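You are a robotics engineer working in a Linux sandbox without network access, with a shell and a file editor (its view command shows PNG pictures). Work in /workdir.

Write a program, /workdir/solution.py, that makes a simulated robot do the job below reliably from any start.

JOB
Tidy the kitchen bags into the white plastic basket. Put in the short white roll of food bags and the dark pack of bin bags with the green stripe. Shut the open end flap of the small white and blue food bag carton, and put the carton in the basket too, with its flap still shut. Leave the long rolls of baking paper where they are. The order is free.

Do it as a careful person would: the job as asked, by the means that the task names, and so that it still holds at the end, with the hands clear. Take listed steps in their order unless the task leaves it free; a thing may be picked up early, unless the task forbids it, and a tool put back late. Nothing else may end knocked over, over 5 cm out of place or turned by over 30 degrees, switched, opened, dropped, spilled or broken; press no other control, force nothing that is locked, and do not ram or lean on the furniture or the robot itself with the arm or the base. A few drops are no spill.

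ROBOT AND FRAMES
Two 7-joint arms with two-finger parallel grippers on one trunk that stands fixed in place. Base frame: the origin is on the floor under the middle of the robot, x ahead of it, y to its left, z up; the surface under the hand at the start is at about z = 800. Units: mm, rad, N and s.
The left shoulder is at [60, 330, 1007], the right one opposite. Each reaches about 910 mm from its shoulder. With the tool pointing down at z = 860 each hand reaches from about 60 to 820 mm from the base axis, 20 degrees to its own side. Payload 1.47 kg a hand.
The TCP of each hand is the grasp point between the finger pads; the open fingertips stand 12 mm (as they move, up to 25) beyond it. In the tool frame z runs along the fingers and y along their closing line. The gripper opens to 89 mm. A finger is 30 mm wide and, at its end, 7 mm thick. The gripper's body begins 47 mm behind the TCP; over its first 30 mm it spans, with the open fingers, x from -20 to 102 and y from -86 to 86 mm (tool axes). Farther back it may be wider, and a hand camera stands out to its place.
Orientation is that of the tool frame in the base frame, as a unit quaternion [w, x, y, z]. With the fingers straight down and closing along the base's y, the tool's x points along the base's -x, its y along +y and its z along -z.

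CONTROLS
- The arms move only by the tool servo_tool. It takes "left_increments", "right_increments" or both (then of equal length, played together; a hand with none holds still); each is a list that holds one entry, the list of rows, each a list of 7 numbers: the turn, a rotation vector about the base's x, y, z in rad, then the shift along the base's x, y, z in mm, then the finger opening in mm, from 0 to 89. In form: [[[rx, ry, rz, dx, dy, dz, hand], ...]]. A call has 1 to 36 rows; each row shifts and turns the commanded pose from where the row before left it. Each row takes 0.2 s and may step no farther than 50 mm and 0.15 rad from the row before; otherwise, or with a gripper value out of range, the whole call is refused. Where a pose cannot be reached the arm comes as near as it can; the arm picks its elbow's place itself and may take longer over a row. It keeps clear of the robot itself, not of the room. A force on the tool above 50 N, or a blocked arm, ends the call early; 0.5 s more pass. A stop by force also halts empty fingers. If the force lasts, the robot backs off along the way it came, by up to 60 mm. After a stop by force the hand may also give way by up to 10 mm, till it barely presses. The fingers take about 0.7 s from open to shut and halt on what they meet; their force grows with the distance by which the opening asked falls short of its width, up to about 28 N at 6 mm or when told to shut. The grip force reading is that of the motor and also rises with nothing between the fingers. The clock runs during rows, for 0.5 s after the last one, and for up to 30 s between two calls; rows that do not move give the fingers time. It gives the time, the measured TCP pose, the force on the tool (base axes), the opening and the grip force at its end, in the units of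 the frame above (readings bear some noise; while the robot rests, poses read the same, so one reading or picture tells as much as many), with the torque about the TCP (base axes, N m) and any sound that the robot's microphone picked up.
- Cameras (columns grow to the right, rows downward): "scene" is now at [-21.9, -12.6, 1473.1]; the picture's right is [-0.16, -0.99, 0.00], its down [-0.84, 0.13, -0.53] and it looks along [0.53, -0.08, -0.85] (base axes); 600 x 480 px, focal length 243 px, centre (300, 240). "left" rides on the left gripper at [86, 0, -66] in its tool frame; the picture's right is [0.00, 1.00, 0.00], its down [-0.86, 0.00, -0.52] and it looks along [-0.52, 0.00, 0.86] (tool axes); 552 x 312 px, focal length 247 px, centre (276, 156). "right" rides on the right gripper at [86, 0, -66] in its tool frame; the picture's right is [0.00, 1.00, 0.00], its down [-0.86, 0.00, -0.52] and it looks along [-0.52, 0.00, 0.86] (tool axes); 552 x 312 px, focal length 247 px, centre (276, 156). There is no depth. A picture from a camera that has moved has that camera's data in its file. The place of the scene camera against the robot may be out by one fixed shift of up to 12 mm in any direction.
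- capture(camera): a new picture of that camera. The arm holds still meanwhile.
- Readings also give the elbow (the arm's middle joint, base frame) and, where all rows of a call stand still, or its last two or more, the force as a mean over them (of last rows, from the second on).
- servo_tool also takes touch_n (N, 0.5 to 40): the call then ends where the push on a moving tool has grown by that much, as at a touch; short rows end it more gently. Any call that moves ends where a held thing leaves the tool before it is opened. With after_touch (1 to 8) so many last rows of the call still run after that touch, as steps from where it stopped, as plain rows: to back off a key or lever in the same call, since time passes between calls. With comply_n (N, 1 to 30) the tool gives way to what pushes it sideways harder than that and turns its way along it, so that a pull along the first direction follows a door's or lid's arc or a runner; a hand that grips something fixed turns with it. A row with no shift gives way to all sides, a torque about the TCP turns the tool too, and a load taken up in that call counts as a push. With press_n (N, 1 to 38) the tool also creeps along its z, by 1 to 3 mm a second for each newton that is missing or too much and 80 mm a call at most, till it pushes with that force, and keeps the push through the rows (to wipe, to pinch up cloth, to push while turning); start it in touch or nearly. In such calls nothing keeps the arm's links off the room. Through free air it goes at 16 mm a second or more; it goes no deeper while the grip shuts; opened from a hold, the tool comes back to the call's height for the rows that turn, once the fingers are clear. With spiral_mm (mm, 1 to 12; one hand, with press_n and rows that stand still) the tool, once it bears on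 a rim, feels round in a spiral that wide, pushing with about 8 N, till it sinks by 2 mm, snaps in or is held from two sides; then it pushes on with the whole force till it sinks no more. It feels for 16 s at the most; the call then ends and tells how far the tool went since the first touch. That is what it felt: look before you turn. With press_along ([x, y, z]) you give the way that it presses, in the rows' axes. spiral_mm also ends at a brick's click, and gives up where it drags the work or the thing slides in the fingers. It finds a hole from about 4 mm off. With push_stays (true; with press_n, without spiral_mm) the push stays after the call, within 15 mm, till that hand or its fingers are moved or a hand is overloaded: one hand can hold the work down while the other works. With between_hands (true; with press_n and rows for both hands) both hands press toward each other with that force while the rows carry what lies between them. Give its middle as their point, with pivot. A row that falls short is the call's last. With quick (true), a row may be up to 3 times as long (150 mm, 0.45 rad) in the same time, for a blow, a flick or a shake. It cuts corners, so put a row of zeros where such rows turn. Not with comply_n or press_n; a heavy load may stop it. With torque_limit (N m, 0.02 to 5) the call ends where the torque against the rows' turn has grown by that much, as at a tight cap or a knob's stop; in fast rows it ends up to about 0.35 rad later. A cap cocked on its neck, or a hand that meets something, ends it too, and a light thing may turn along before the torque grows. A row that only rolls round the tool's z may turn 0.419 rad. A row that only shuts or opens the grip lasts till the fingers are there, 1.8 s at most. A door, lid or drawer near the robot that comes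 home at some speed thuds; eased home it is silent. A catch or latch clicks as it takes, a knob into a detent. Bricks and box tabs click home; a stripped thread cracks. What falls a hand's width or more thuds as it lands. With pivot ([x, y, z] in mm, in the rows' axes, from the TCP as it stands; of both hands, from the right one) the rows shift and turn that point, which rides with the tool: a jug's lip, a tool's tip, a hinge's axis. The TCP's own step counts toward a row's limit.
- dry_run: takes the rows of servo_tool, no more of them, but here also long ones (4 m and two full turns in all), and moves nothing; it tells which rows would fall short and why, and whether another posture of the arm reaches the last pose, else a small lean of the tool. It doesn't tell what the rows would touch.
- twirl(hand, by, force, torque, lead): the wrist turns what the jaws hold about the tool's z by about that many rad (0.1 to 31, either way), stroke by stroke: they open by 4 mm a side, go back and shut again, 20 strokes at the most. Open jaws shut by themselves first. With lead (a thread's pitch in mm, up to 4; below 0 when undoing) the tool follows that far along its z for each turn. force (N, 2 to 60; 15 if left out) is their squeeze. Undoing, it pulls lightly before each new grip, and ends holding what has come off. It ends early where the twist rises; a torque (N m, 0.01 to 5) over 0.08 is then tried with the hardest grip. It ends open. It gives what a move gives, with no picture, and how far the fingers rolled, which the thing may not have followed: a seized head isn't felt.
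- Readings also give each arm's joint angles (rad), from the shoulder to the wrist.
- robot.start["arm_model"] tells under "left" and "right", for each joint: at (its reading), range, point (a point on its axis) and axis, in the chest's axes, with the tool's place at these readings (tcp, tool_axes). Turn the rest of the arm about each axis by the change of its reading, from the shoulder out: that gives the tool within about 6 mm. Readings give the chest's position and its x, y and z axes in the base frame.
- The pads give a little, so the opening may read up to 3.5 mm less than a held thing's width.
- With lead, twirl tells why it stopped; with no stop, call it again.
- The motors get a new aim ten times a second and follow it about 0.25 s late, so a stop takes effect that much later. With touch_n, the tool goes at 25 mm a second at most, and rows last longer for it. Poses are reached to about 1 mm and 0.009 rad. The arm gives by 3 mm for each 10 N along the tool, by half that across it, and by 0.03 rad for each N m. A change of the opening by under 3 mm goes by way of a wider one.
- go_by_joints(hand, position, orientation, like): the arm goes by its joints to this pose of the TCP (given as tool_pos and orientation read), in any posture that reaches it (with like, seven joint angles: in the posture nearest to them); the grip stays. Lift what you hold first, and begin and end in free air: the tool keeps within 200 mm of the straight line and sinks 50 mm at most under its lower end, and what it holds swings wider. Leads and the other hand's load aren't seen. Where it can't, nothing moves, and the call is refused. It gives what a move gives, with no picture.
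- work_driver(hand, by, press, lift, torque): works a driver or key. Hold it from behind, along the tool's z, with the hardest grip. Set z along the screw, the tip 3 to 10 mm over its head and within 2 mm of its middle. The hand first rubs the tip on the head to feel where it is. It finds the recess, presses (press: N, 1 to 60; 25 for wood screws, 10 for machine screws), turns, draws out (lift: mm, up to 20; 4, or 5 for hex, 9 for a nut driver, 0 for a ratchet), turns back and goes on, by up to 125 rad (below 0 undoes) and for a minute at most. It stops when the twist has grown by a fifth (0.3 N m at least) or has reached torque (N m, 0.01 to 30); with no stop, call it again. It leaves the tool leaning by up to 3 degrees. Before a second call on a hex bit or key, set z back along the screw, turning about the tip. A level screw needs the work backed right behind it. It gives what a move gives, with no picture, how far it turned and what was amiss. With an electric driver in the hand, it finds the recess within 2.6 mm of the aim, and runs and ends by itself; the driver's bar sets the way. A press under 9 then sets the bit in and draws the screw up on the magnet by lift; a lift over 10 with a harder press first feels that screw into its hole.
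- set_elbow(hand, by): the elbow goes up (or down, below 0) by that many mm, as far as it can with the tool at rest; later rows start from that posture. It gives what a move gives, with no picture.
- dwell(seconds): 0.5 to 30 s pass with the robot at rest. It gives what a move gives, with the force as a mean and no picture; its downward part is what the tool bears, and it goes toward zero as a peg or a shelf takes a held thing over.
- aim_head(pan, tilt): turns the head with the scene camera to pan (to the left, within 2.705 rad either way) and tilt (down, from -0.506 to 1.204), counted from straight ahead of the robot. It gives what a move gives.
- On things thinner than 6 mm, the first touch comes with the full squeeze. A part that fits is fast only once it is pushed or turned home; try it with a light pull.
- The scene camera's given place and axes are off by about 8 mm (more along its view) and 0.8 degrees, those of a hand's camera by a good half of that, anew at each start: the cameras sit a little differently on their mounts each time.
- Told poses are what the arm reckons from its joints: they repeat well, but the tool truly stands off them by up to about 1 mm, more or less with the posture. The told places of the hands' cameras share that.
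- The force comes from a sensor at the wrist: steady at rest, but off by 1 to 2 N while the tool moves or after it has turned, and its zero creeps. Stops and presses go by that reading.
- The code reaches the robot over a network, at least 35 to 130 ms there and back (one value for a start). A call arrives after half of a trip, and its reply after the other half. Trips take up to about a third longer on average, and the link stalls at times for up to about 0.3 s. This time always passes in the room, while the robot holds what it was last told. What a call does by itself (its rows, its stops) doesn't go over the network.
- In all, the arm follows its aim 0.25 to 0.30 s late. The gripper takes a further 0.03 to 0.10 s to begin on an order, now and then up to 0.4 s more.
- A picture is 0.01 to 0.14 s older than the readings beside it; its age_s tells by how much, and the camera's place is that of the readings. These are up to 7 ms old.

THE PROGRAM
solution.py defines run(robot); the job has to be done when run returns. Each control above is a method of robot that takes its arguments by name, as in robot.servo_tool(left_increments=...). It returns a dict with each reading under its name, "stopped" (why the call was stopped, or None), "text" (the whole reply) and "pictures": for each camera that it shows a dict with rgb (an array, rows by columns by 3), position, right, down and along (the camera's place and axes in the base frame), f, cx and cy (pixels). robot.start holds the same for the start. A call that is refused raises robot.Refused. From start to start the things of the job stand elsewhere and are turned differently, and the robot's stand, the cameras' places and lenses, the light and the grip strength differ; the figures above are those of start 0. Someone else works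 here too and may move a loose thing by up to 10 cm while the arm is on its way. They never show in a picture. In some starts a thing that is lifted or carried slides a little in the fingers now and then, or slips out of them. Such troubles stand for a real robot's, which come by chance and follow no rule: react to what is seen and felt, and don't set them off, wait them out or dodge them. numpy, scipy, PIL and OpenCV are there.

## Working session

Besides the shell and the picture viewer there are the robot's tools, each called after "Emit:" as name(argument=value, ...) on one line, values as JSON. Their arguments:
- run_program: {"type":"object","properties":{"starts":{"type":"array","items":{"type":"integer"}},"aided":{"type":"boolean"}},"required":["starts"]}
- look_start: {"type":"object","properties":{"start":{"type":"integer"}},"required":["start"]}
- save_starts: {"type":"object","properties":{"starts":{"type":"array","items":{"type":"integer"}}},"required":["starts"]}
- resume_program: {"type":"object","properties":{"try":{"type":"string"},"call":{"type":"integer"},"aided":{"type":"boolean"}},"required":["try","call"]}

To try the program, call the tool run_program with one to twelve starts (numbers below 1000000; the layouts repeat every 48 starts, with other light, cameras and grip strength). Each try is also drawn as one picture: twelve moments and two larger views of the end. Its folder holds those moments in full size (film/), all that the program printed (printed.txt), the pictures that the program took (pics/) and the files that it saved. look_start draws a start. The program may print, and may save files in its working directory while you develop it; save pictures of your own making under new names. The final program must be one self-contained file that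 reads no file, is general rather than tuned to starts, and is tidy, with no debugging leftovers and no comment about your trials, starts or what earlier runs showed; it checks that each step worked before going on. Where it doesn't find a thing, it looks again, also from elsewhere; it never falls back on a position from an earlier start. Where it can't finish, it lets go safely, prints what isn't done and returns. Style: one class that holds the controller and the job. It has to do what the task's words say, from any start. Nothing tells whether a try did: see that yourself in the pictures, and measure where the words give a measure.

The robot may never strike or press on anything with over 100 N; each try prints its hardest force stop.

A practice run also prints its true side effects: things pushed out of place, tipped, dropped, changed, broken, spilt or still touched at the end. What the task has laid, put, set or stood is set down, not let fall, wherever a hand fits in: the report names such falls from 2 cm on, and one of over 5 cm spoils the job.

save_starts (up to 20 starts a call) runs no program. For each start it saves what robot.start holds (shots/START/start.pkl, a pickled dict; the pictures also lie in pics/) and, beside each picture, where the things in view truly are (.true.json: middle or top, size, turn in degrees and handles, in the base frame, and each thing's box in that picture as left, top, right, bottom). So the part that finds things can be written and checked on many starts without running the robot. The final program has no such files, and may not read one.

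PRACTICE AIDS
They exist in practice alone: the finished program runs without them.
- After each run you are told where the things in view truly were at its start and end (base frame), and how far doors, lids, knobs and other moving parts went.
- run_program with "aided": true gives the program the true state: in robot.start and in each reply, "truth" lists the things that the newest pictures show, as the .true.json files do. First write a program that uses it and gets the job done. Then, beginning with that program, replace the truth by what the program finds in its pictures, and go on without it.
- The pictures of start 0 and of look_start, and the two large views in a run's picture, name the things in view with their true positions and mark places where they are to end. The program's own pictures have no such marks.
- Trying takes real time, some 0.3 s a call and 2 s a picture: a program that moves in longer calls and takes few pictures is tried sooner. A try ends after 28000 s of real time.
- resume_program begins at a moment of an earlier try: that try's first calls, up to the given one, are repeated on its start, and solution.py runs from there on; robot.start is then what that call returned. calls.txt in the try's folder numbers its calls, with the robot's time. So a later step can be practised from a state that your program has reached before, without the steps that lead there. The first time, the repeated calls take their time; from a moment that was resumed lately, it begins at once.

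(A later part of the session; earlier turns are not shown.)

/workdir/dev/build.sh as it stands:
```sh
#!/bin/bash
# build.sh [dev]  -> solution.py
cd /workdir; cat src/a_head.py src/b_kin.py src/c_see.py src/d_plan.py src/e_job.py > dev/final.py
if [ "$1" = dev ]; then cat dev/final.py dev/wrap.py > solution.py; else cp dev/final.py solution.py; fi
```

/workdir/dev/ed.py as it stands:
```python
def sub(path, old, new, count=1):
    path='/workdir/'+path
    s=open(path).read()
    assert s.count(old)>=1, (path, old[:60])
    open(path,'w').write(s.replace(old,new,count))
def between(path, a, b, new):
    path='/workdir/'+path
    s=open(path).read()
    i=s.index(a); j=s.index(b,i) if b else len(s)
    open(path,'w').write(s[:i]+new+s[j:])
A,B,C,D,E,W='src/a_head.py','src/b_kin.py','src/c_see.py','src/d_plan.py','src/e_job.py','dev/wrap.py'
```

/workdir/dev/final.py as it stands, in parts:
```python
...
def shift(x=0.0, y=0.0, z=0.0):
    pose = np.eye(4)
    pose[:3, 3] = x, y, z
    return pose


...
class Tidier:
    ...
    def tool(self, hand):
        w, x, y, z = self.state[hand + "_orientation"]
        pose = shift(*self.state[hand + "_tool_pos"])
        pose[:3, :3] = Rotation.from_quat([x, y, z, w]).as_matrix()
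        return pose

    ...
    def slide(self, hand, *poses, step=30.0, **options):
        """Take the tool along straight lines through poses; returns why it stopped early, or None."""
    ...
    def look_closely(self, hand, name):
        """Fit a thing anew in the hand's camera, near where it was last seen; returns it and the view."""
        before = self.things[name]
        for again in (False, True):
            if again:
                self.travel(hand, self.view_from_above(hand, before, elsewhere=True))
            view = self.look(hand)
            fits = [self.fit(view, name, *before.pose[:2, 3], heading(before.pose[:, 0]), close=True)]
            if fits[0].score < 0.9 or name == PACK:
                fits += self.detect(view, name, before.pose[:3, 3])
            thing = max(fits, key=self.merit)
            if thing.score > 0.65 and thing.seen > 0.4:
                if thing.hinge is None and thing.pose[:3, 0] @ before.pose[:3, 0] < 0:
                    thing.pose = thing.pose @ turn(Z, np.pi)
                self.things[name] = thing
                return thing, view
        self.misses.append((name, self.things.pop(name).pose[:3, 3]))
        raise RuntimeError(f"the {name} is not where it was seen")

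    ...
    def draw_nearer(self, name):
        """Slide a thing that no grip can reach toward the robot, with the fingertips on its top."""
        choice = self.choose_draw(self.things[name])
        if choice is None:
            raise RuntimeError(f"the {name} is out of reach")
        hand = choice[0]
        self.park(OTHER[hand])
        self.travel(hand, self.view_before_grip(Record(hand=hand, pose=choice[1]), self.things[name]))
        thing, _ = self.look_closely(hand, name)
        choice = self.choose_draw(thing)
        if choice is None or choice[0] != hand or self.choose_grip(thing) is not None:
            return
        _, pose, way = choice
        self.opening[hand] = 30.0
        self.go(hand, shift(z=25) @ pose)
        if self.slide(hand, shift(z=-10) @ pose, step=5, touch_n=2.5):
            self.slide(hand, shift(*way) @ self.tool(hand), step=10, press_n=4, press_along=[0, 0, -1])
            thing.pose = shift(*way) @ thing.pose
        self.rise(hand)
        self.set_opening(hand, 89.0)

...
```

View /workdir/dev/v.png

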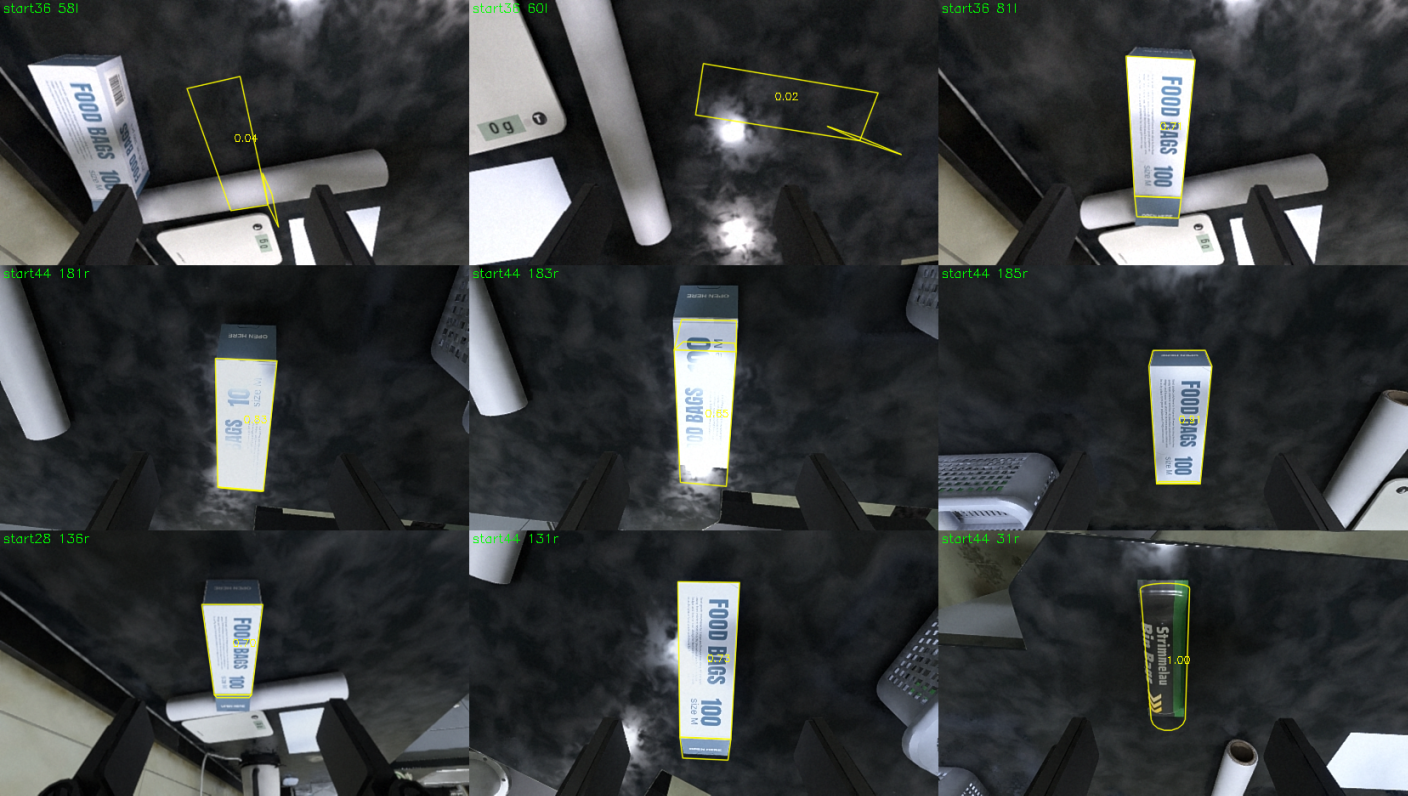

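```bash
cd /workdir/dev; sed -n '52,55p;75,78p' ../runs/023_start36/calls.log | cut -c1-215; grep -h press_n ../runs/0{17,23}*/calls.log | cut -c1-150
```

```text
52 97.0 servo_tool   left pos [832.0, 184.3, 907.4] w 30.1 gf 0.0 F [0.2, -0.3, -0.1] T [0.01, 0.14, -0.03] q [0.18, 0.82, 0.01, 1.25, -0.01, 0.5, 0.0]  
53 99.0 servo_tool  {'touch_n': 2.5} left pos [832.9, 184.3, 882.4] w 30.1 gf 0.1 F [0.0, 0.2, 0.8] T [-0.02, 0.01, -0.02] q [0.18, 0.85, 0.01, 1.27, -0.01, 0.43, 0.0] stopped in row 7 (left hand): the force on the 
54 102.8 servo_tool  {'press_n': 4} left pos [675.6, 214.9, 858.2] w 30.1 gf 0.0 F [0.0, 0.2, 0.1] T [-0.03, 0.01, -0.03] q [0.17, 0.41, 0.01, 2.11, -0.02, 0.04, 0.0]  
55 104.4 servo_tool   left pos [675.5, 214.6, 976.6] w 30.1 gf 0.0 F [0.3, 0.1, -0.4] T [-0.03, 0.0, -0.02] q [0.16, 0.19, 0.03, 2.03, -0.01, 0.34, -0.0]  
75 138.8 servo_tool   left pos [831.2, 185.1, 908.8] w 29.7 gf 0.2 F [0.4, 0.3, -0.1] T [-0.05, 0.04, -0.04] q [0.18, 0.81, 0.01, 1.27, -0.0, 0.48, 0.0]  
76 140.9 servo_tool  {'touch_n': 2.5} left pos [830.0, 184.6, 882.4] w 29.7 gf 0.0 F [-0.3, 0.0, 0.8] T [0.0, -0.01, 0.0] q [0.18, 0.84, 0.0, 1.28, -0.01, 0.44, 0.01] stopped in row 8 (left hand): the force on the t
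77 144.7 servo_tool  {'press_n': 4} left pos [674.4, 214.9, 881.9] w 29.7 gf 0.1 F [1.7, -0.7, 3.5] T [-0.03, -0.06, 0.01] q [0.18, 0.35, 0.0, 2.11, -0.01, 0.09, 0.01]  
78 146.1 servo_tool   left pos [672.7, 215.6, 973.2] w 29.7 gf 0.0 F [-0.2, 0.0, 0.0] T [0.02, -0.02, 0.01] q [0.17, 0.19, 0.01, 2.04, -0.01, 0.35, 0.0]  
82 156.2 servo_tool  {'press_n': 4} left pos [658.7, 113.8, 881.5] w 29.6 gf 0.4 F [1.7, -0.3, 4.0] T [0.02, -0.03, 0.02] q [0.44, 0.39, -0.1, 2.06, -
128 222.7 servo_tool  {'press_n': 4} left pos [657.4, 147.7, 881.5] w 29.7 gf 0.0 F [1.8, 0.6, 3.6] T [-0.02, -0.08, 0.0] q [0.41, 0.35, -0.12, 2.11, 
171 291.9 servo_tool  {'press_n': 6} right pos [558.2, 21.6, 851.4] w 63.3 gf 8.4 F [-0.7, -0.2, 1.5] T [0.11, 0.01, 0.0] q [0.5, 0.75, 0.01, 1.3, 0.3
54 102.8 servo_tool  {'press_n': 4} left pos [675.6, 214.9, 858.2] w 30.1 gf 0.0 F [0.0, 0.2, 0.1] T [-0.03, 0.01, -0.03] q [0.17, 0.41, 0.01, 2.11, -
77 144.7 servo_tool  {'press_n': 4} left pos [674.4, 214.9, 881.9] w 29.7 gf 0.1 F [1.7, -0.7, 3.5] T [-0.03, -0.06, 0.01] q [0.18, 0.35, 0.0, 2.11, -
65 121.6 servo_tool  {'press_n': 4} left pos [696.8, 183.1, 881.2] w 30.4 gf 0.3 F [1.5, 0.2, 3.4] T [0.04, -0.06, 0.01] q [0.28, 0.43, -0.06, 1.99, -
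```

```bash
cd /workdir/dev; python3 - <<'E'
from ed import *
sub(E,'''            self.slide(hand, shift(*way) @ self.tool(hand), step=10, press_n=4, press_along=[0, 0, -1])
''','''            settle = [self.tool(hand)] * 5 + [shift(*way / 30) @ self.tool(hand)]
            self.slide(hand, *settle, shift(*way) @ self.tool(hand), step=10, press_n=4, press_along=[0, 0, -1])
''')
sub(E,'if thing.score > 0.65 and thing.seen > 0.4:','if thing.score > (0.58 if again else 0.66) and thing.seen > 0.4:')
E
./build.sh dev; python3 t6.py 023 | cut -c1-80 | head -8
```

```text
023_start28 164 carton est 11 -13 28 true tilt 12 dz 12 nominal tilt 0
023_start28 166 carton est 29 -4 6 true tilt 12 dz 12 nominal tilt 0
023_start28 170 carton est 41 -11 12 true tilt 8 dz 11 nominal tilt 1
023_start33 86 bin ba est 1 0 2 true tilt 38 dz 6 nominal tilt 0
023_start33 127 carton est 0 0 0 true tilt 6 dz 0 nominal tilt 6
023_start47 63 carton est 3 -1 3 true tilt 7 dz 2 nominal tilt 6
```

Emit:
run_program(starts=[23,37,27,17,20,1,3,4,5,6,8,9], aided=true)

```text
start 23: the program ran to its end; ended at 230 s after 115 calls; force stops 0; side effects: none; picture: runs/024_start23/film.png
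truly, at the start (base frame, mm): food bag roll middle [445.0, -23.0, 820.0], turned -82.0 degrees; white basket top [571.0, -297.0, 804.0], turned 176.0 degrees; carton flap middle [774.0, 200.0, 857.0], turned to 99.5 degrees (shut 0.0, open 170.0); food bag carton middle [816.0, 87.0, 826.0], turned 110.0 degrees; roll of bin bags middle [219.0, 288.0, 826.0], turned 83.0 degrees; white basket middle [571.0, -297.0, 857.0], turned 176.0 degrees; unwrapped baking paper roll middle [665.0, 232.0, 825.0], turned 0.0 degrees
truly, at the end (base frame, mm): food bag roll middle [669.0, -301.0, 825.0], turned 86.0 degrees; white basket top [571.0, -297.0, 804.0], turned 176.0 degrees; carton flap middle [442.0, -239.0, 828.0], turned to 0.0 degrees (shut 0.0, open 170.0); food bag carton middle [535.0, -246.0, 830.0], turned 176.0 degrees; roll of bin bags middle [219.0, 288.0, 826.0], turned 83.0 degrees
truly, parts that move: carton flap turns from 0 (shut) to 170 (open) degrees: 99.5 at the start, -0 to 99.5 on the way, 0 at the end; rear dust tab turns from 0 (shut) to 150 (open) degrees: 0 at the start, 0 to 0 on the way, 0 at the end; second drawer slides from 0 (shut) to 595 (open) mm: 0 at the start, 0 to 0 on the way, 0 at the end; kitchen scale tare button slides from 0 (shut) to 2 (open) mm: -0 at the start, -0 to -0 on the way, -0 at the end; top drawer slides from 0 (shut) to 595 (open) mm: 0 at the start, 0 to 0 on the way, 0 at the end; third drawer slides from 0 (shut) to 595 (open) mm: 0 at the start, 0 to 0 on the way, 0 at the end
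Setback 28 the right hand fell short: out of reach
Setback 30 the right hand fell short: out of reach
Setback 32 the right hand fell short: out of reach
Setback 34 the right hand fell short: out of reach
Setback 106 the right hand fell short: out of reach
Setback 108 the right hand fell short: out of reach
Setback 110 the right hand fell short: out of reach
Setback 112 the right hand fell short: out of reach
Not done: the bin bag pack is not in the basket.

start 37: the program ran to its end; ended at 191 s after 104 calls; force stops 0; side effects: none; picture: runs/024_start37/film.png
truly, at the start (base frame, mm): food bag roll middle [564.0, 161.0, 820.0], turned -177.0 degrees; white basket top [513.0, -333.0, 804.0], turned 27.0 degrees; carton flap middle [640.0, 105.0, 857.0], turned to 99.2 degrees (shut 0.0, open 170.0); food bag carton middle [735.0, 31.0, 826.0], turned 142.0 degrees; roll of bin bags middle [233.0, 166.0, 826.0], turned 100.0 degrees; white basket middle [513.0, -333.0, 857.0], turned 27.0 degrees; rear dust tab middle [650.0, 71.0, 827.0], turned to 0.0 degrees (shut 0.0, open 150.0)
truly, at the end (base frame, mm): food bag roll middle [426.0, -380.0, 824.0], turned -63.0 degrees; white basket top [513.0, -333.0, 804.0], turned 27.0 degrees; carton flap middle [490.0, -395.0, 828.0], turned to 0.0 degrees (shut 0.0, open 170.0); food bag carton middle [573.0, -354.0, 830.0], turned -154.0 degrees; roll of bin bags middle [532.0, -272.0, 830.0], turned 27.0 degrees
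truly, parts that move: carton flap turns from 0 (shut) to 170 (open) degrees: 99.2 at the start, -0 to 101.5 on the way, 0 at the end; rear dust tab turns from 0 (shut) to 150 (open) degrees: 0 at the start, 0 to 0 on the way, 0 at the end; front dust tab turns from 0 (shut) to 150 (open) degrees: 0 at the start, 0 to 0 on the way, 0 at the end; top drawer slides from 0 (shut) to 595 (open) mm: 0 at the start, 0 to 0 on the way, 0 at the end; kitchen scale tare button slides from 0 (shut) to 2 (open) mm: -0 at the start, -0 to -0 on the way, -0 at the end; second drawer slides from 0 (shut) to 595 (open) mm: 0 at the start, 0 to 0 on the way, 0 at the end; third drawer slides from 0 (shut) to 595 (open) mm: 0 at the start, 0 to 0 on the way, 0 at the end; end cupboard door turns from 0 (shut) to 108 (open) degrees: 0 at the start, 0 to 0 on the way, 0 at the end

start 27: the program ran to its end; ended at 159 s after 77 calls; force stops 0; side effects: none; picture: runs/024_start27/film.png
truly, at the start (base frame, mm): food bag roll middle [574.0, 83.0, 820.0], turned 94.0 degrees; white basket top [510.0, -340.0, 804.0], turned 170.0 degrees; carton flap middle [856.0, 17.0, 857.0], turned to 99.2 degrees (shut 0.0, open 170.0); food bag carton middle [736.0, 28.0, 826.0], turned -5.0 degrees; roll of bin bags middle [258.0, 266.0, 826.0], turned -54.0 degrees; white basket middle [510.0, -340.0, 857.0], turned 170.0 degrees
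truly, at the end (base frame, mm): food bag roll middle [600.0, -356.0, 824.0], turned -101.0 degrees; carton flap middle [401.0, -272.0, 828.0], turned to 0.0 degrees (shut 0.0, open 170.0); food bag carton middle [492.0, -288.0, 830.0], turned 170.0 degrees; roll of bin bags middle [460.0, -380.0, 830.0], turned 171.0 degrees
truly, parts that move: carton flap turns from 0 (shut) to 170 (open) degrees: 99.2 at the start, -0 to 99.2 on the way, 0 at the end; second drawer slides from 0 (shut) to 595 (open) mm: 0 at the start, 0 to 0 on the way, 0 at the end; top drawer slides from 0 (shut) to 595 (open) mm: 0 at the start, 0 to 0 on the way, 0 at the end; end cupboard door turns from 0 (shut) to 108 (open) degrees: 0 at the start, 0 to 0 on the way, 0 at the end

start 17: the program ran to its end; ended at 258 s after 127 calls; force stops 0; side effects: none; picture: runs/024_start17/film.png
truly, at the start (base frame, mm): food bag roll middle [431.0, -14.0, 820.0], turned -12.0 degrees; carton flap middle [579.0, 245.0, 857.0], turned to 99.2 degrees (shut 0.0, open 170.0); food bag carton middle [696.0, 213.0, 826.0], turned 165.0 degrees; roll of bin bags middle [284.0, 89.0, 826.0], turned -98.0 degrees; rear dust tab middle [603.0, 217.0, 827.0], turned to 0.0 degrees (shut 0.0, open 150.0)
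truly, at the end (base frame, mm): food bag roll middle [790.0, -336.0, 825.0], turned -33.0 degrees; white basket top [721.0, -418.0, 804.0], turned 58.0 degrees; carton flap middle [760.0, -372.0, 896.0], turned to -0.0 degrees (shut 0.0, open 170.0); food bag carton middle [713.0, -445.0, 863.0], turned 58.0 degrees; roll of bin bags middle [746.0, -396.0, 830.0], turned 148.0 degrees
truly, parts that move: carton flap turns from 0 (shut) to 170 (open) degrees: 99.2 at the start, -0 to 99.2 on the way, -0 at the end; rear dust tab turns from 0 (shut) to 150 (open) degrees: 0 at the start, 0 to 0 on the way, 0 at the end; front dust tab turns from 0 (shut) to 150 (open) degrees: 0 at the start, 0 to 0 on the way, 0 at the end; second drawer slides from 0 (shut) to 595 (open) mm: 0 at the start, 0 to 0 on the way, 0 at the end; kitchen scale tare button slides from 0 (shut) to 2 (open) mm: -0 at the start, -0 to -0 on the way, -0 at the end

start 20: the program ran to its end; ended at 195 s after 104 calls; force stops 0; side effects: none; picture: runs/024_start20/film.png
truly, at the start (base frame, mm): food bag roll middle [415.0, 96.0, 820.0], turned 71.0 degrees; white basket top [667.0, -314.0, 804.0], turned -128.0 degrees; carton flap middle [702.0, 159.0, 857.0], turned to 99.2 degrees (shut 0.0, open 170.0); food bag carton middle [806.0, 98.0, 826.0], turned 149.0 degrees; roll of bin bags middle [294.0, 452.0, 826.0], turned 35.0 degrees; white basket middle [667.0, -314.0, 857.0], turned -128.0 degrees
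truly, at the end (base frame, mm): food bag roll middle [723.0, -240.0, 825.0], turned 142.0 degrees; carton flap middle [548.0, -392.0, 828.0], turned to 0.0 degrees (shut 0.0, open 170.0); food bag carton middle [606.0, -320.0, 830.0], turned -128.0 degrees; roll of bin bags middle [676.0, -375.0, 830.0], turned -128.0 degrees
truly, parts that move: carton flap turns from 0 (shut) to 170 (open) degrees: 99.2 at the start, -0 to 99.2 on the way, 0 at the end; rear dust tab turns from 0 (shut) to 150 (open) degrees: 0 at the start, 0 to 0 on the way, 0 at the end; front dust tab turns from 0 (shut) to 150 (open) degrees: 0 at the start, 0 to 0 on the way, 0 at the end; second drawer slides from 0 (shut) to 595 (open) mm: 0 at the start, 0 to 0 on the way, 0 at the end; kitchen scale tare button slides from 0 (shut) to 2 (open) mm: -0 at the start, -0 to -0 on the way, -0 at the end

start 1: the program ran to its end; ended at 476 s after 272 calls; force stops 0; side effects: none; picture: runs/024_start1/film.png
truly, at the start (base frame, mm): food bag roll middle [521.0, 11.0, 820.0], turned 180.0 degrees; white basket top [746.0, -354.0, 804.0], turned 2.0 degrees; carton flap middle [704.0, 273.0, 857.0], turned to 99.2 degrees (shut 0.0, open 170.0); food bag carton middle [767.0, 170.0, 826.0], turned 121.0 degrees; roll of bin bags middle [428.0, 326.0, 826.0], turned 115.0 degrees
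truly, at the end (base frame, mm): food bag roll middle [653.0, -360.0, 824.0], turned -88.0 degrees; carton flap middle [691.0, -314.0, 828.0], turned to 0.0 degrees (shut 0.0, open 170.0); food bag carton middle [784.0, -313.0, 830.0], turned -179.0 degrees; roll of bin bags middle [792.0, -409.0, 829.0], turned 2.0 degrees
truly, parts that move: carton flap turns from 0 (shut) to 170 (open) degrees: 99.2 at the start, -0 to 99.2 on the way, 0 at the end; rear dust tab turns from 0 (shut) to 150 (open) degrees: 0 at the start, 0 to 0 on the way, 0 at the end; second drawer slides from 0 (shut) to 595 (open) mm: 0 at the start, 0 to 0 on the way, 0 at the end; top drawer slides from 0 (shut) to 595 (open) mm: 0 at the start, 0 to 0 on the way, 0 at the end; kitchen scale tare button slides from 0 (shut) to 2 (open) mm: -0 at the start, -0 to -0 on the way, -0 at the end; front dust tab turns from 0 (shut) to 150 (open) degrees: 0 at the start, 0 to 0 on the way, 0 at the end; third drawer slides from 0 (shut) to 595 (open) mm: 0 at the start, 0 to 0 on the way, 0 at the end
Setback 20 the food bag roll slipped from the fingers
Setback 40 the food bag roll slipped from the fingers
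Setback 80 the bin bag pack slipped from the fingers
Setback 100 the bin bag pack slipped from the fingers
Setback 141 the carton slipped from the fingers
Setback 162 the carton slipped from the fingers
Setback 183 the carton slipped from the fingers
Setback 239 the carton slipped from the fingers

start 3: the program ran to its end; ended at 157 s after 85 calls; force stops 0; side effects: none; picture: runs/024_start3/film.png
truly, at the start (base frame, mm): food bag roll middle [550.0, 97.0, 820.0], turned -94.0 degrees; white basket top [541.0, -262.0, 804.0], turned -170.0 degrees; carton flap middle [733.0, 151.0, 857.0], turned to 99.2 degrees (shut 0.0, open 170.0); food bag carton middle [690.0, 38.0, 826.0], turned 69.0 degrees; roll of bin bags middle [269.0, 362.0, 826.0], turned 176.0 degrees; white basket middle [541.0, -262.0, 857.0], turned -170.0 degrees; unwrapped baking paper roll middle [665.0, 368.0, 825.0], turned 0.0 degrees
truly, at the end (base frame, mm): food bag roll middle [447.0, -276.0, 825.0], turned -80.0 degrees; carton flap middle [599.0, -160.0, 828.0], turned to 0.0 degrees (shut 0.0, open 170.0); food bag carton middle [615.0, -252.0, 830.0], turned 100.0 degrees; roll of bin bags middle [511.0, -265.0, 830.0], turned 100.0 degrees
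truly, parts that move: carton flap turns from 0 (shut) to 170 (open) degrees: 99.2 at the start, -0 to 99.2 on the way, 0 at the end; rear dust tab turns from 0 (shut) to 150 (open) degrees: 0 at the start, 0 to 0 on the way, 0 at the end; top drawer slides from 0 (shut) to 595 (open) mm: 0 at the start, 0 to 0 on the way, 0 at the end; kitchen scale tare button slides from 0 (shut) to 2 (open) mm: -0 at the start, -0 to -0 on the way, -0 at the end; second drawer slides from 0 (shut) to 595 (open) mm: 0 at the start, 0 to 0 on the way, 0 at the end; end cupboard door turns from 0 (shut) to 108 (open) degrees: 0 at the start, 0 to 0 on the way, 0 at the end

start 4: the program ran to its end; ended at 207 s after 125 calls; force stops 0; side effects: none; picture: runs/024_start4/film.png
truly, at the start (base frame, mm): food bag roll middle [504.0, 89.0, 820.0], turned -92.0 degrees; white basket top [649.0, -407.0, 804.0], turned -7.0 degrees; carton flap middle [804.0, -106.0, 857.0], turned to 99.2 degrees (shut 0.0, open 170.0); food bag carton middle [716.0, -23.0, 826.0], turned -43.0 degrees; roll of bin bags middle [318.0, 169.0, 826.0], turned 89.0 degrees
truly, at the end (base frame, mm): food bag roll middle [744.0, -419.0, 825.0], turned -97.0 degrees; carton flap middle [520.0, -344.0, 828.0], turned to 0.0 degrees (shut 0.0, open 170.0); food bag carton middle [612.0, -355.0, 830.0], turned 173.0 degrees; roll of bin bags middle [602.0, -451.0, 830.0], turned 173.0 degrees
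truly, parts that move: carton flap turns from 0 (shut) to 170 (open) degrees: 99.2 at the start, -0 to 99.2 on the way, 0 at the end; second drawer slides from 0 (shut) to 595 (open) mm: 0 at the start, 0 to 0 on the way, 0 at the end; third drawer slides from 0 (shut) to 595 (open) mm: 0 at the start, 0 to 0 on the way, 0 at the end; kitchen scale tare button slides from 0 (shut) to 2 (open) mm: -0 at the start, -0 to -0 on the way, -0 at the end; rear dust tab turns from 0 (shut) to 150 (open) degrees: 0.5 at the start, 0.5 to 0.5 on the way, 0.5 at the end; top drawer slides from 0 (shut) to 595 (open) mm: 0 at the start, 0 to 0 on the way, 0 at the end
Setback 76 the carton slipped from the fingers

start 5: the program ran to its end; ended at 310 s after 172 calls; force stops 0; side effects: none; picture: runs/024_start5/film.png
truly, at the start (base frame, mm): food bag roll middle [520.0, -7.0, 820.0], turned 28.0 degrees; white basket top [586.0, -424.0, 804.0], turned 97.0 degrees; carton flap middle [650.0, 37.0, 857.0], turned to 99.2 degrees (shut 0.0, open 170.0); food bag carton middle [761.0, -11.0, 826.0], turned 157.0 degrees; roll of bin bags middle [381.0, 117.0, 826.0], turned -91.0 degrees; rear dust tab middle [669.0, 5.0, 827.0], turned to 0.0 degrees (shut 0.0, open 150.0); unwrapped baking paper roll middle [665.0, 248.0, 825.0], turned 0.0 degrees
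truly, at the end (base frame, mm): food bag roll middle [537.0, -387.0, 824.0], turned -83.0 degrees; white basket top [589.0, -440.0, 804.0], turned 96.0 degrees; carton flap middle [640.0, -482.0, 828.0], turned to 0.0 degrees (shut 0.0, open 170.0); food bag carton middle [629.0, -389.0, 830.0], turned -84.0 degrees; roll of bin bags middle [600.0, -542.0, 830.0], turned 6.0 degrees
truly, parts that move: carton flap turns from 0 (shut) to 170 (open) degrees: 99.2 at the start, -0 to 99.2 on the way, 0 at the end; rear dust tab turns from 0 (shut) to 150 (open) degrees: 0 at the start, 0 to 0 on the way, 0 at the end; front dust tab turns from 0 (shut) to 150 (open) degrees: 0 at the start, 0 to 0 on the way, 0 at the end; top drawer slides from 0 (shut) to 595 (open) mm: 0 at the start, 0 to 0 on the way, 0 at the end; second drawer slides from 0 (shut) to 595 (open) mm: 0 at the start, 0 to 0 on the way, 0 at the end; kitchen scale tare button slides from 0 (shut) to 2 (open) mm: -0 at the start, -0 to -0 on the way, -0 at the end
Setback 19 the food bag roll slipped from the fingers
Setback 130 the carton slipped from the fingers

start 6: the program ran to its end; ended at 191 s after 100 calls; force stops 0; side effects: none; picture: runs/024_start6/film.png
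truly, at the start (base frame, mm): food bag roll middle [456.0, 38.0, 820.0], turned 10.0 degrees; white basket top [680.0, -335.0, 804.0], turned -165.0 degrees; carton flap middle [699.0, 31.0, 857.0], turned to 99.2 degrees (shut 0.0, open 170.0); food bag carton middle [802.0, 94.0, 826.0], turned -149.0 degrees; roll of bin bags middle [339.0, 260.0, 826.0], turned 170.0 degrees; unwrapped baking paper roll middle [665.0, 290.0, 825.0], turned 0.0 degrees
truly, at the end (base frame, mm): food bag roll middle [586.0, -368.0, 824.0], turned -75.0 degrees; white basket top [680.0, -335.0, 804.0], turned -165.0 degrees; carton flap middle [644.0, -393.0, 828.0], turned to 0.0 degrees (shut 0.0, open 170.0); food bag carton middle [733.0, -369.0, 830.0], turned -165.0 degrees; roll of bin bags middle [713.0, -282.0, 830.0], turned 15.0 degrees
truly, parts that move: carton flap turns from 0 (shut) to 170 (open) degrees: 99.2 at the start, -0 to 99.2 on the way, 0 at the end; rear dust tab turns from 0 (shut) to 150 (open) degrees: 0 at the start, 0 to 0 on the way, 0 at the end; kitchen scale tare button slides from 0 (shut) to 2 (open) mm: -0 at the start, -0 to -0 on the way, -0 at the end; second drawer slides from 0 (shut) to 595 (open) mm: 0 at the start, 0 to 0 on the way, 0 at the end

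start 8: the program ran to its end; ended at 183 s after 97 calls; force stops 0; side effects: none; picture: runs/024_start8/film.png
truly, at the start (base frame, mm): food bag roll middle [534.0, -28.0, 820.0], turned 95.0 degrees; white basket top [717.0, -359.0, 804.0], turned -68.0 degrees; carton flap middle [680.0, -89.0, 857.0], turned to 99.2 degrees (shut 0.0, open 170.0); food bag carton middle [704.0, 30.0, 826.0], turned -102.0 degrees; roll of bin bags middle [339.0, 155.0, 826.0], turned 177.0 degrees
truly, at the end (base frame, mm): food bag roll middle [747.0, -453.0, 825.0], turned -156.0 degrees; food bag carton middle [734.0, -299.0, 830.0], turned 110.0 degrees; roll of bin bags middle [655.0, -352.0, 830.0], turned -68.0 degrees
truly, parts that move: carton flap turns from 0 (shut) to 170 (open) degrees: 99.2 at the start, 0 to 99.2 on the way, 0 at the end; front dust tab turns from 0 (shut) to 150 (open) degrees: 0 at the start, 0 to 0 on the way, 0 at the end; second drawer slides from 0 (shut) to 595 (open) mm: 0 at the start, 0 to 0 on the way, 0 at the end; top drawer slides from 0 (shut) to 595 (open) mm: 0 at the start, 0 to 0 on the way, 0 at the end; kitchen scale tare button slides from 0 (shut) to 2 (open) mm: -0 at the start, -0 to -0 on the way, -0 at the end
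Setback 19 the food bag roll slipped from the fingers

start 9: the program ran to its end; ended at 201 s after 103 calls; force stops 0; side effects: none; picture: runs/024_start9/film.png
truly, at the start (base frame, mm): food bag roll middle [623.0, 41.0, 820.0], turned 124.0 degrees; white basket top [539.0, -302.0, 804.0], turned 101.0 degrees; carton flap middle [709.0, 67.0, 857.0], turned to 99.2 degrees (shut 0.0, open 170.0); food bag carton middle [830.0, 77.0, 826.0], turned -175.0 degrees; roll of bin bags middle [361.0, 174.0, 826.0], turned 79.0 degrees; white basket middle [539.0, -302.0, 857.0], turned 101.0 degrees
truly, at the end (base frame, mm): food bag roll middle [560.0, -402.0, 825.0], turned -169.0 degrees; carton flap middle [494.0, -371.0, 828.0], turned to 0.0 degrees (shut 0.0, open 170.0); food bag carton middle [479.0, -280.0, 830.0], turned -81.0 degrees; roll of bin bags middle [568.0, -246.0, 830.0], turned -79.0 degrees
truly, parts that move: carton flap turns from 0 (shut) to 170 (open) degrees: 99.2 at the start, -0 to 99.2 on the way, 0 at the end; rear dust tab turns from 0 (shut) to 150 (open) degrees: 0 at the start, 0 to 0 on the way, 0 at the end; front dust tab turns from 0 (shut) to 150 (open) degrees: 0 at the start, 0 to 0 on the way, 0 at the end; top drawer slides from 0 (shut) to 595 (open) mm: 0 at the start, 0 to 0 on the way, 0 at the end; second drawer slides from 0 (shut) to 595 (open) mm: 0 at the start, 0 to 0 on the way, 0 at the end; end cupboard door turns from 0 (shut) to 108 (open) degrees: 0 at the start, 0 to 0 on the way, 0 at the end; kitchen scale tare button slides from 0 (shut) to 2 (open) mm: -0 at the start, -0 to -0 on the way, -0 at the end
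```

```bash
cd /workdir/dev; python3 sum.py 024 | cut -c1-220 | head -120; wc -l ../src/*.py
```

```text
024_start1 |R 
   !20 the food bag roll slipped from the fingers
   |R arrNO 
   !40 the food bag roll slipped from the fingers
   |R arrNO sdx1.4 arr0.87 |P 
   !80 the bin bag pack slipped from the fingers
   |P arrNO 
   !100 the bin bag pack slipped from the fingers
   |P arrNO f:pack@109(0.99 e12,-27,4) sdl2.1 arr0.82 |C 
   !141 the carton slipped from the fingers
   |C arrNO f:carton@152(0.97 e14,24,-1 [0,0,1]65) c:carton@155(0.97 e1,3,1 [0,0,1]82) 
   !162 the carton slipped from the fingers
   |C arrNO f:carton@173(0.99 e14,23,-0 [0,0,1]65) c:carton@176(1.0 e0,4,0 [0,0,1]65) 
   !183 the carton slipped from the fingers
   |C arrNO f:carton@194(0.94 e16,20,2 [0,0,1]65) c:carton@197(0.75 e1,5,0 [0,0,1]48) NB@199[1,5] c:carton@202(0.78 e2,5,0 [0,0,1]30) > h sdl6.1 |C c:carton@222(0.91 e-1,-2,-0 [0,0,1]48) h <click@237> 
   !239 the carton slipped from the fingers
   |C arrNO f:carton@250(0.99 e8,18,0 None0) c:carton@254(1.0 e-0,1,-0 None0) sdl4.2 arr0.45 [272  476]cpu 38
024_start3 |R sdx0.6 arr1.89 |P sdx2.0 arr1.38 |C h <click@67> sdx-0.2 arr1.79 [ 85  156]cpu 14
024_start4 |R sdx-0.1 arr0.76 |P NB@38[-62,-20] sdl2.8 arr0.51 |C STOP@73 
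   !76 the carton slipped from the fingers
   |C arrNO f:carton@89(1.0 e6,5,1 [0,0,1]65) c:carton@93(0.8 e-1,4,1 [0,0,1]48) h7,1,6 <click@106> sdl-1.4 arr1.08 [125  207]cpu 22
024_start5 |R 
   !19 the food bag roll slipped from the fingers
   |R arrNO draw c:roll@32(1.0 e-0,-10,-0) STOP@34 c:roll@44(0.7 e17,14,-0) sdl9.2 arr0.62 |P NB@66[31,-72] sdx3.1 arr1.86 |C c:carton@93(0.95 e-1,3,-0 [0,0,1]82) h38,-12,17 > h38,-12,17 sdx76.2 h23,-5,7 LAYFLAT |C c:car
   !130 the carton slipped from the fingers
   |C arrNO f:carton@139(0.87 e-7,-7,-1 [0,0,1]65) c:carton@142(1.0 e1,-2,-0 [0,0,1]48) h <click@156> sdl6.6 arr0.76 [172  310]cpu 35
024_start6 |R sdx-0.1 arr0.94 |P sdl2.4 arr0.72 |C c:carton@51(0.96 e1,-1,0 [0,0,1]82) > h sdl-0.3 |C h2,0,3 <click@85> sdl-4.0 arr0.65 [100  191]cpu 16
024_start8 |R 
   !19 the food bag roll slipped from the fingers
   |R arrNO sdx8.2 arr0.82 |P c:pack@49(1.0 e14,-7,1) sdl8.4 arr0.44 |C h5,-2,2 <click@82> sdl-2.0 arr0.55 [ 97  183]cpu 16
024_start9 |R f:carton@5(0.95 e46,-1,-2 [0,0,1]99) sdx1.3 arr1.23 |P c:pack@30(1.0 e-5,10,0) sdl1.4 arr0.37 |C c:carton@51(0.85 e-1,2,0 [0,0,1]82) > h sdx-0.9 |C h <click@88> sdl-0.4 arr1.17 [103  201]cpu 20
024_start17 |R f:carton@5(0.96 e40,-1,-4 [0,0,1]65) c:basket@8(0.98 e9,1,-0) sdx1.4 c:basket@27(1.0 e10,1,-0) arr2.31 |P > h sdl-0.1 |P NB@53[-55,18] sdx0.1 c:basket@73(1.0 e10,1,-0) arr0.80 |C > h3,2,1 sdl-1.0 |C h <cli
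024_start20 |R sdx1.4 arr0.81 |P sdl0.1 arr0.31 |C > h sdl-0.9 |C h <click@89> sdl-0.4 arr1.02 [104  195]cpu 14
024_start23 |R sdx1.4 arr1.15 |P STOP@27 
   !28 the right hand fell short: out of reach
   |P STOP@29 
   !30 the right hand fell short: out of reach
   |P STOP@31 
   !32 the right hand fell short: out of reach
   |P STOP@33 
   !34 the right hand fell short: out of reach
   |C f:paper@49(0.73 e33,-15,-0) f:carton@49(0.78 e11,-13,-1 [0,0,1]99) c:carton@52(0.8 e-1,2,-0 [0,0,1]48) NB@54[-1,2] > h sdl0.6 |C h <click@91> sdl-0.1 arr0.94 |P STOP@105 
   !106 the right hand fell short: out of reach
   |P STOP@107 
   !108 the right hand fell short: out of reach
   |P STOP@109 
   !110 the right hand fell short: out of reach
   |P STOP@111 
   !112 the right hand fell short: out of reach
   [115  230]cpu 38
024_start27 |R sdx7.2 arr0.89 |P sdl7.4 arr0.62 |C STOP@55 h-5,-13,7 <click@64> sdl-1.3 arr0.71 [ 77  159]cpu 15
024_start37 |R sdx-0.2 arr0.80 |P NB@31[-52,34] sdl2.4 arr0.60 |C > h sdl4.1 |C h <click@90> sdl2.3 arr0.74 [104  191]cpu 19
  100 ../src/a_head.py
  159 ../src/b_kin.py
  400 ../src/c_see.py
  326 ../src/d_plan.py
  460 ../src/e_job.py
 1445 total
```

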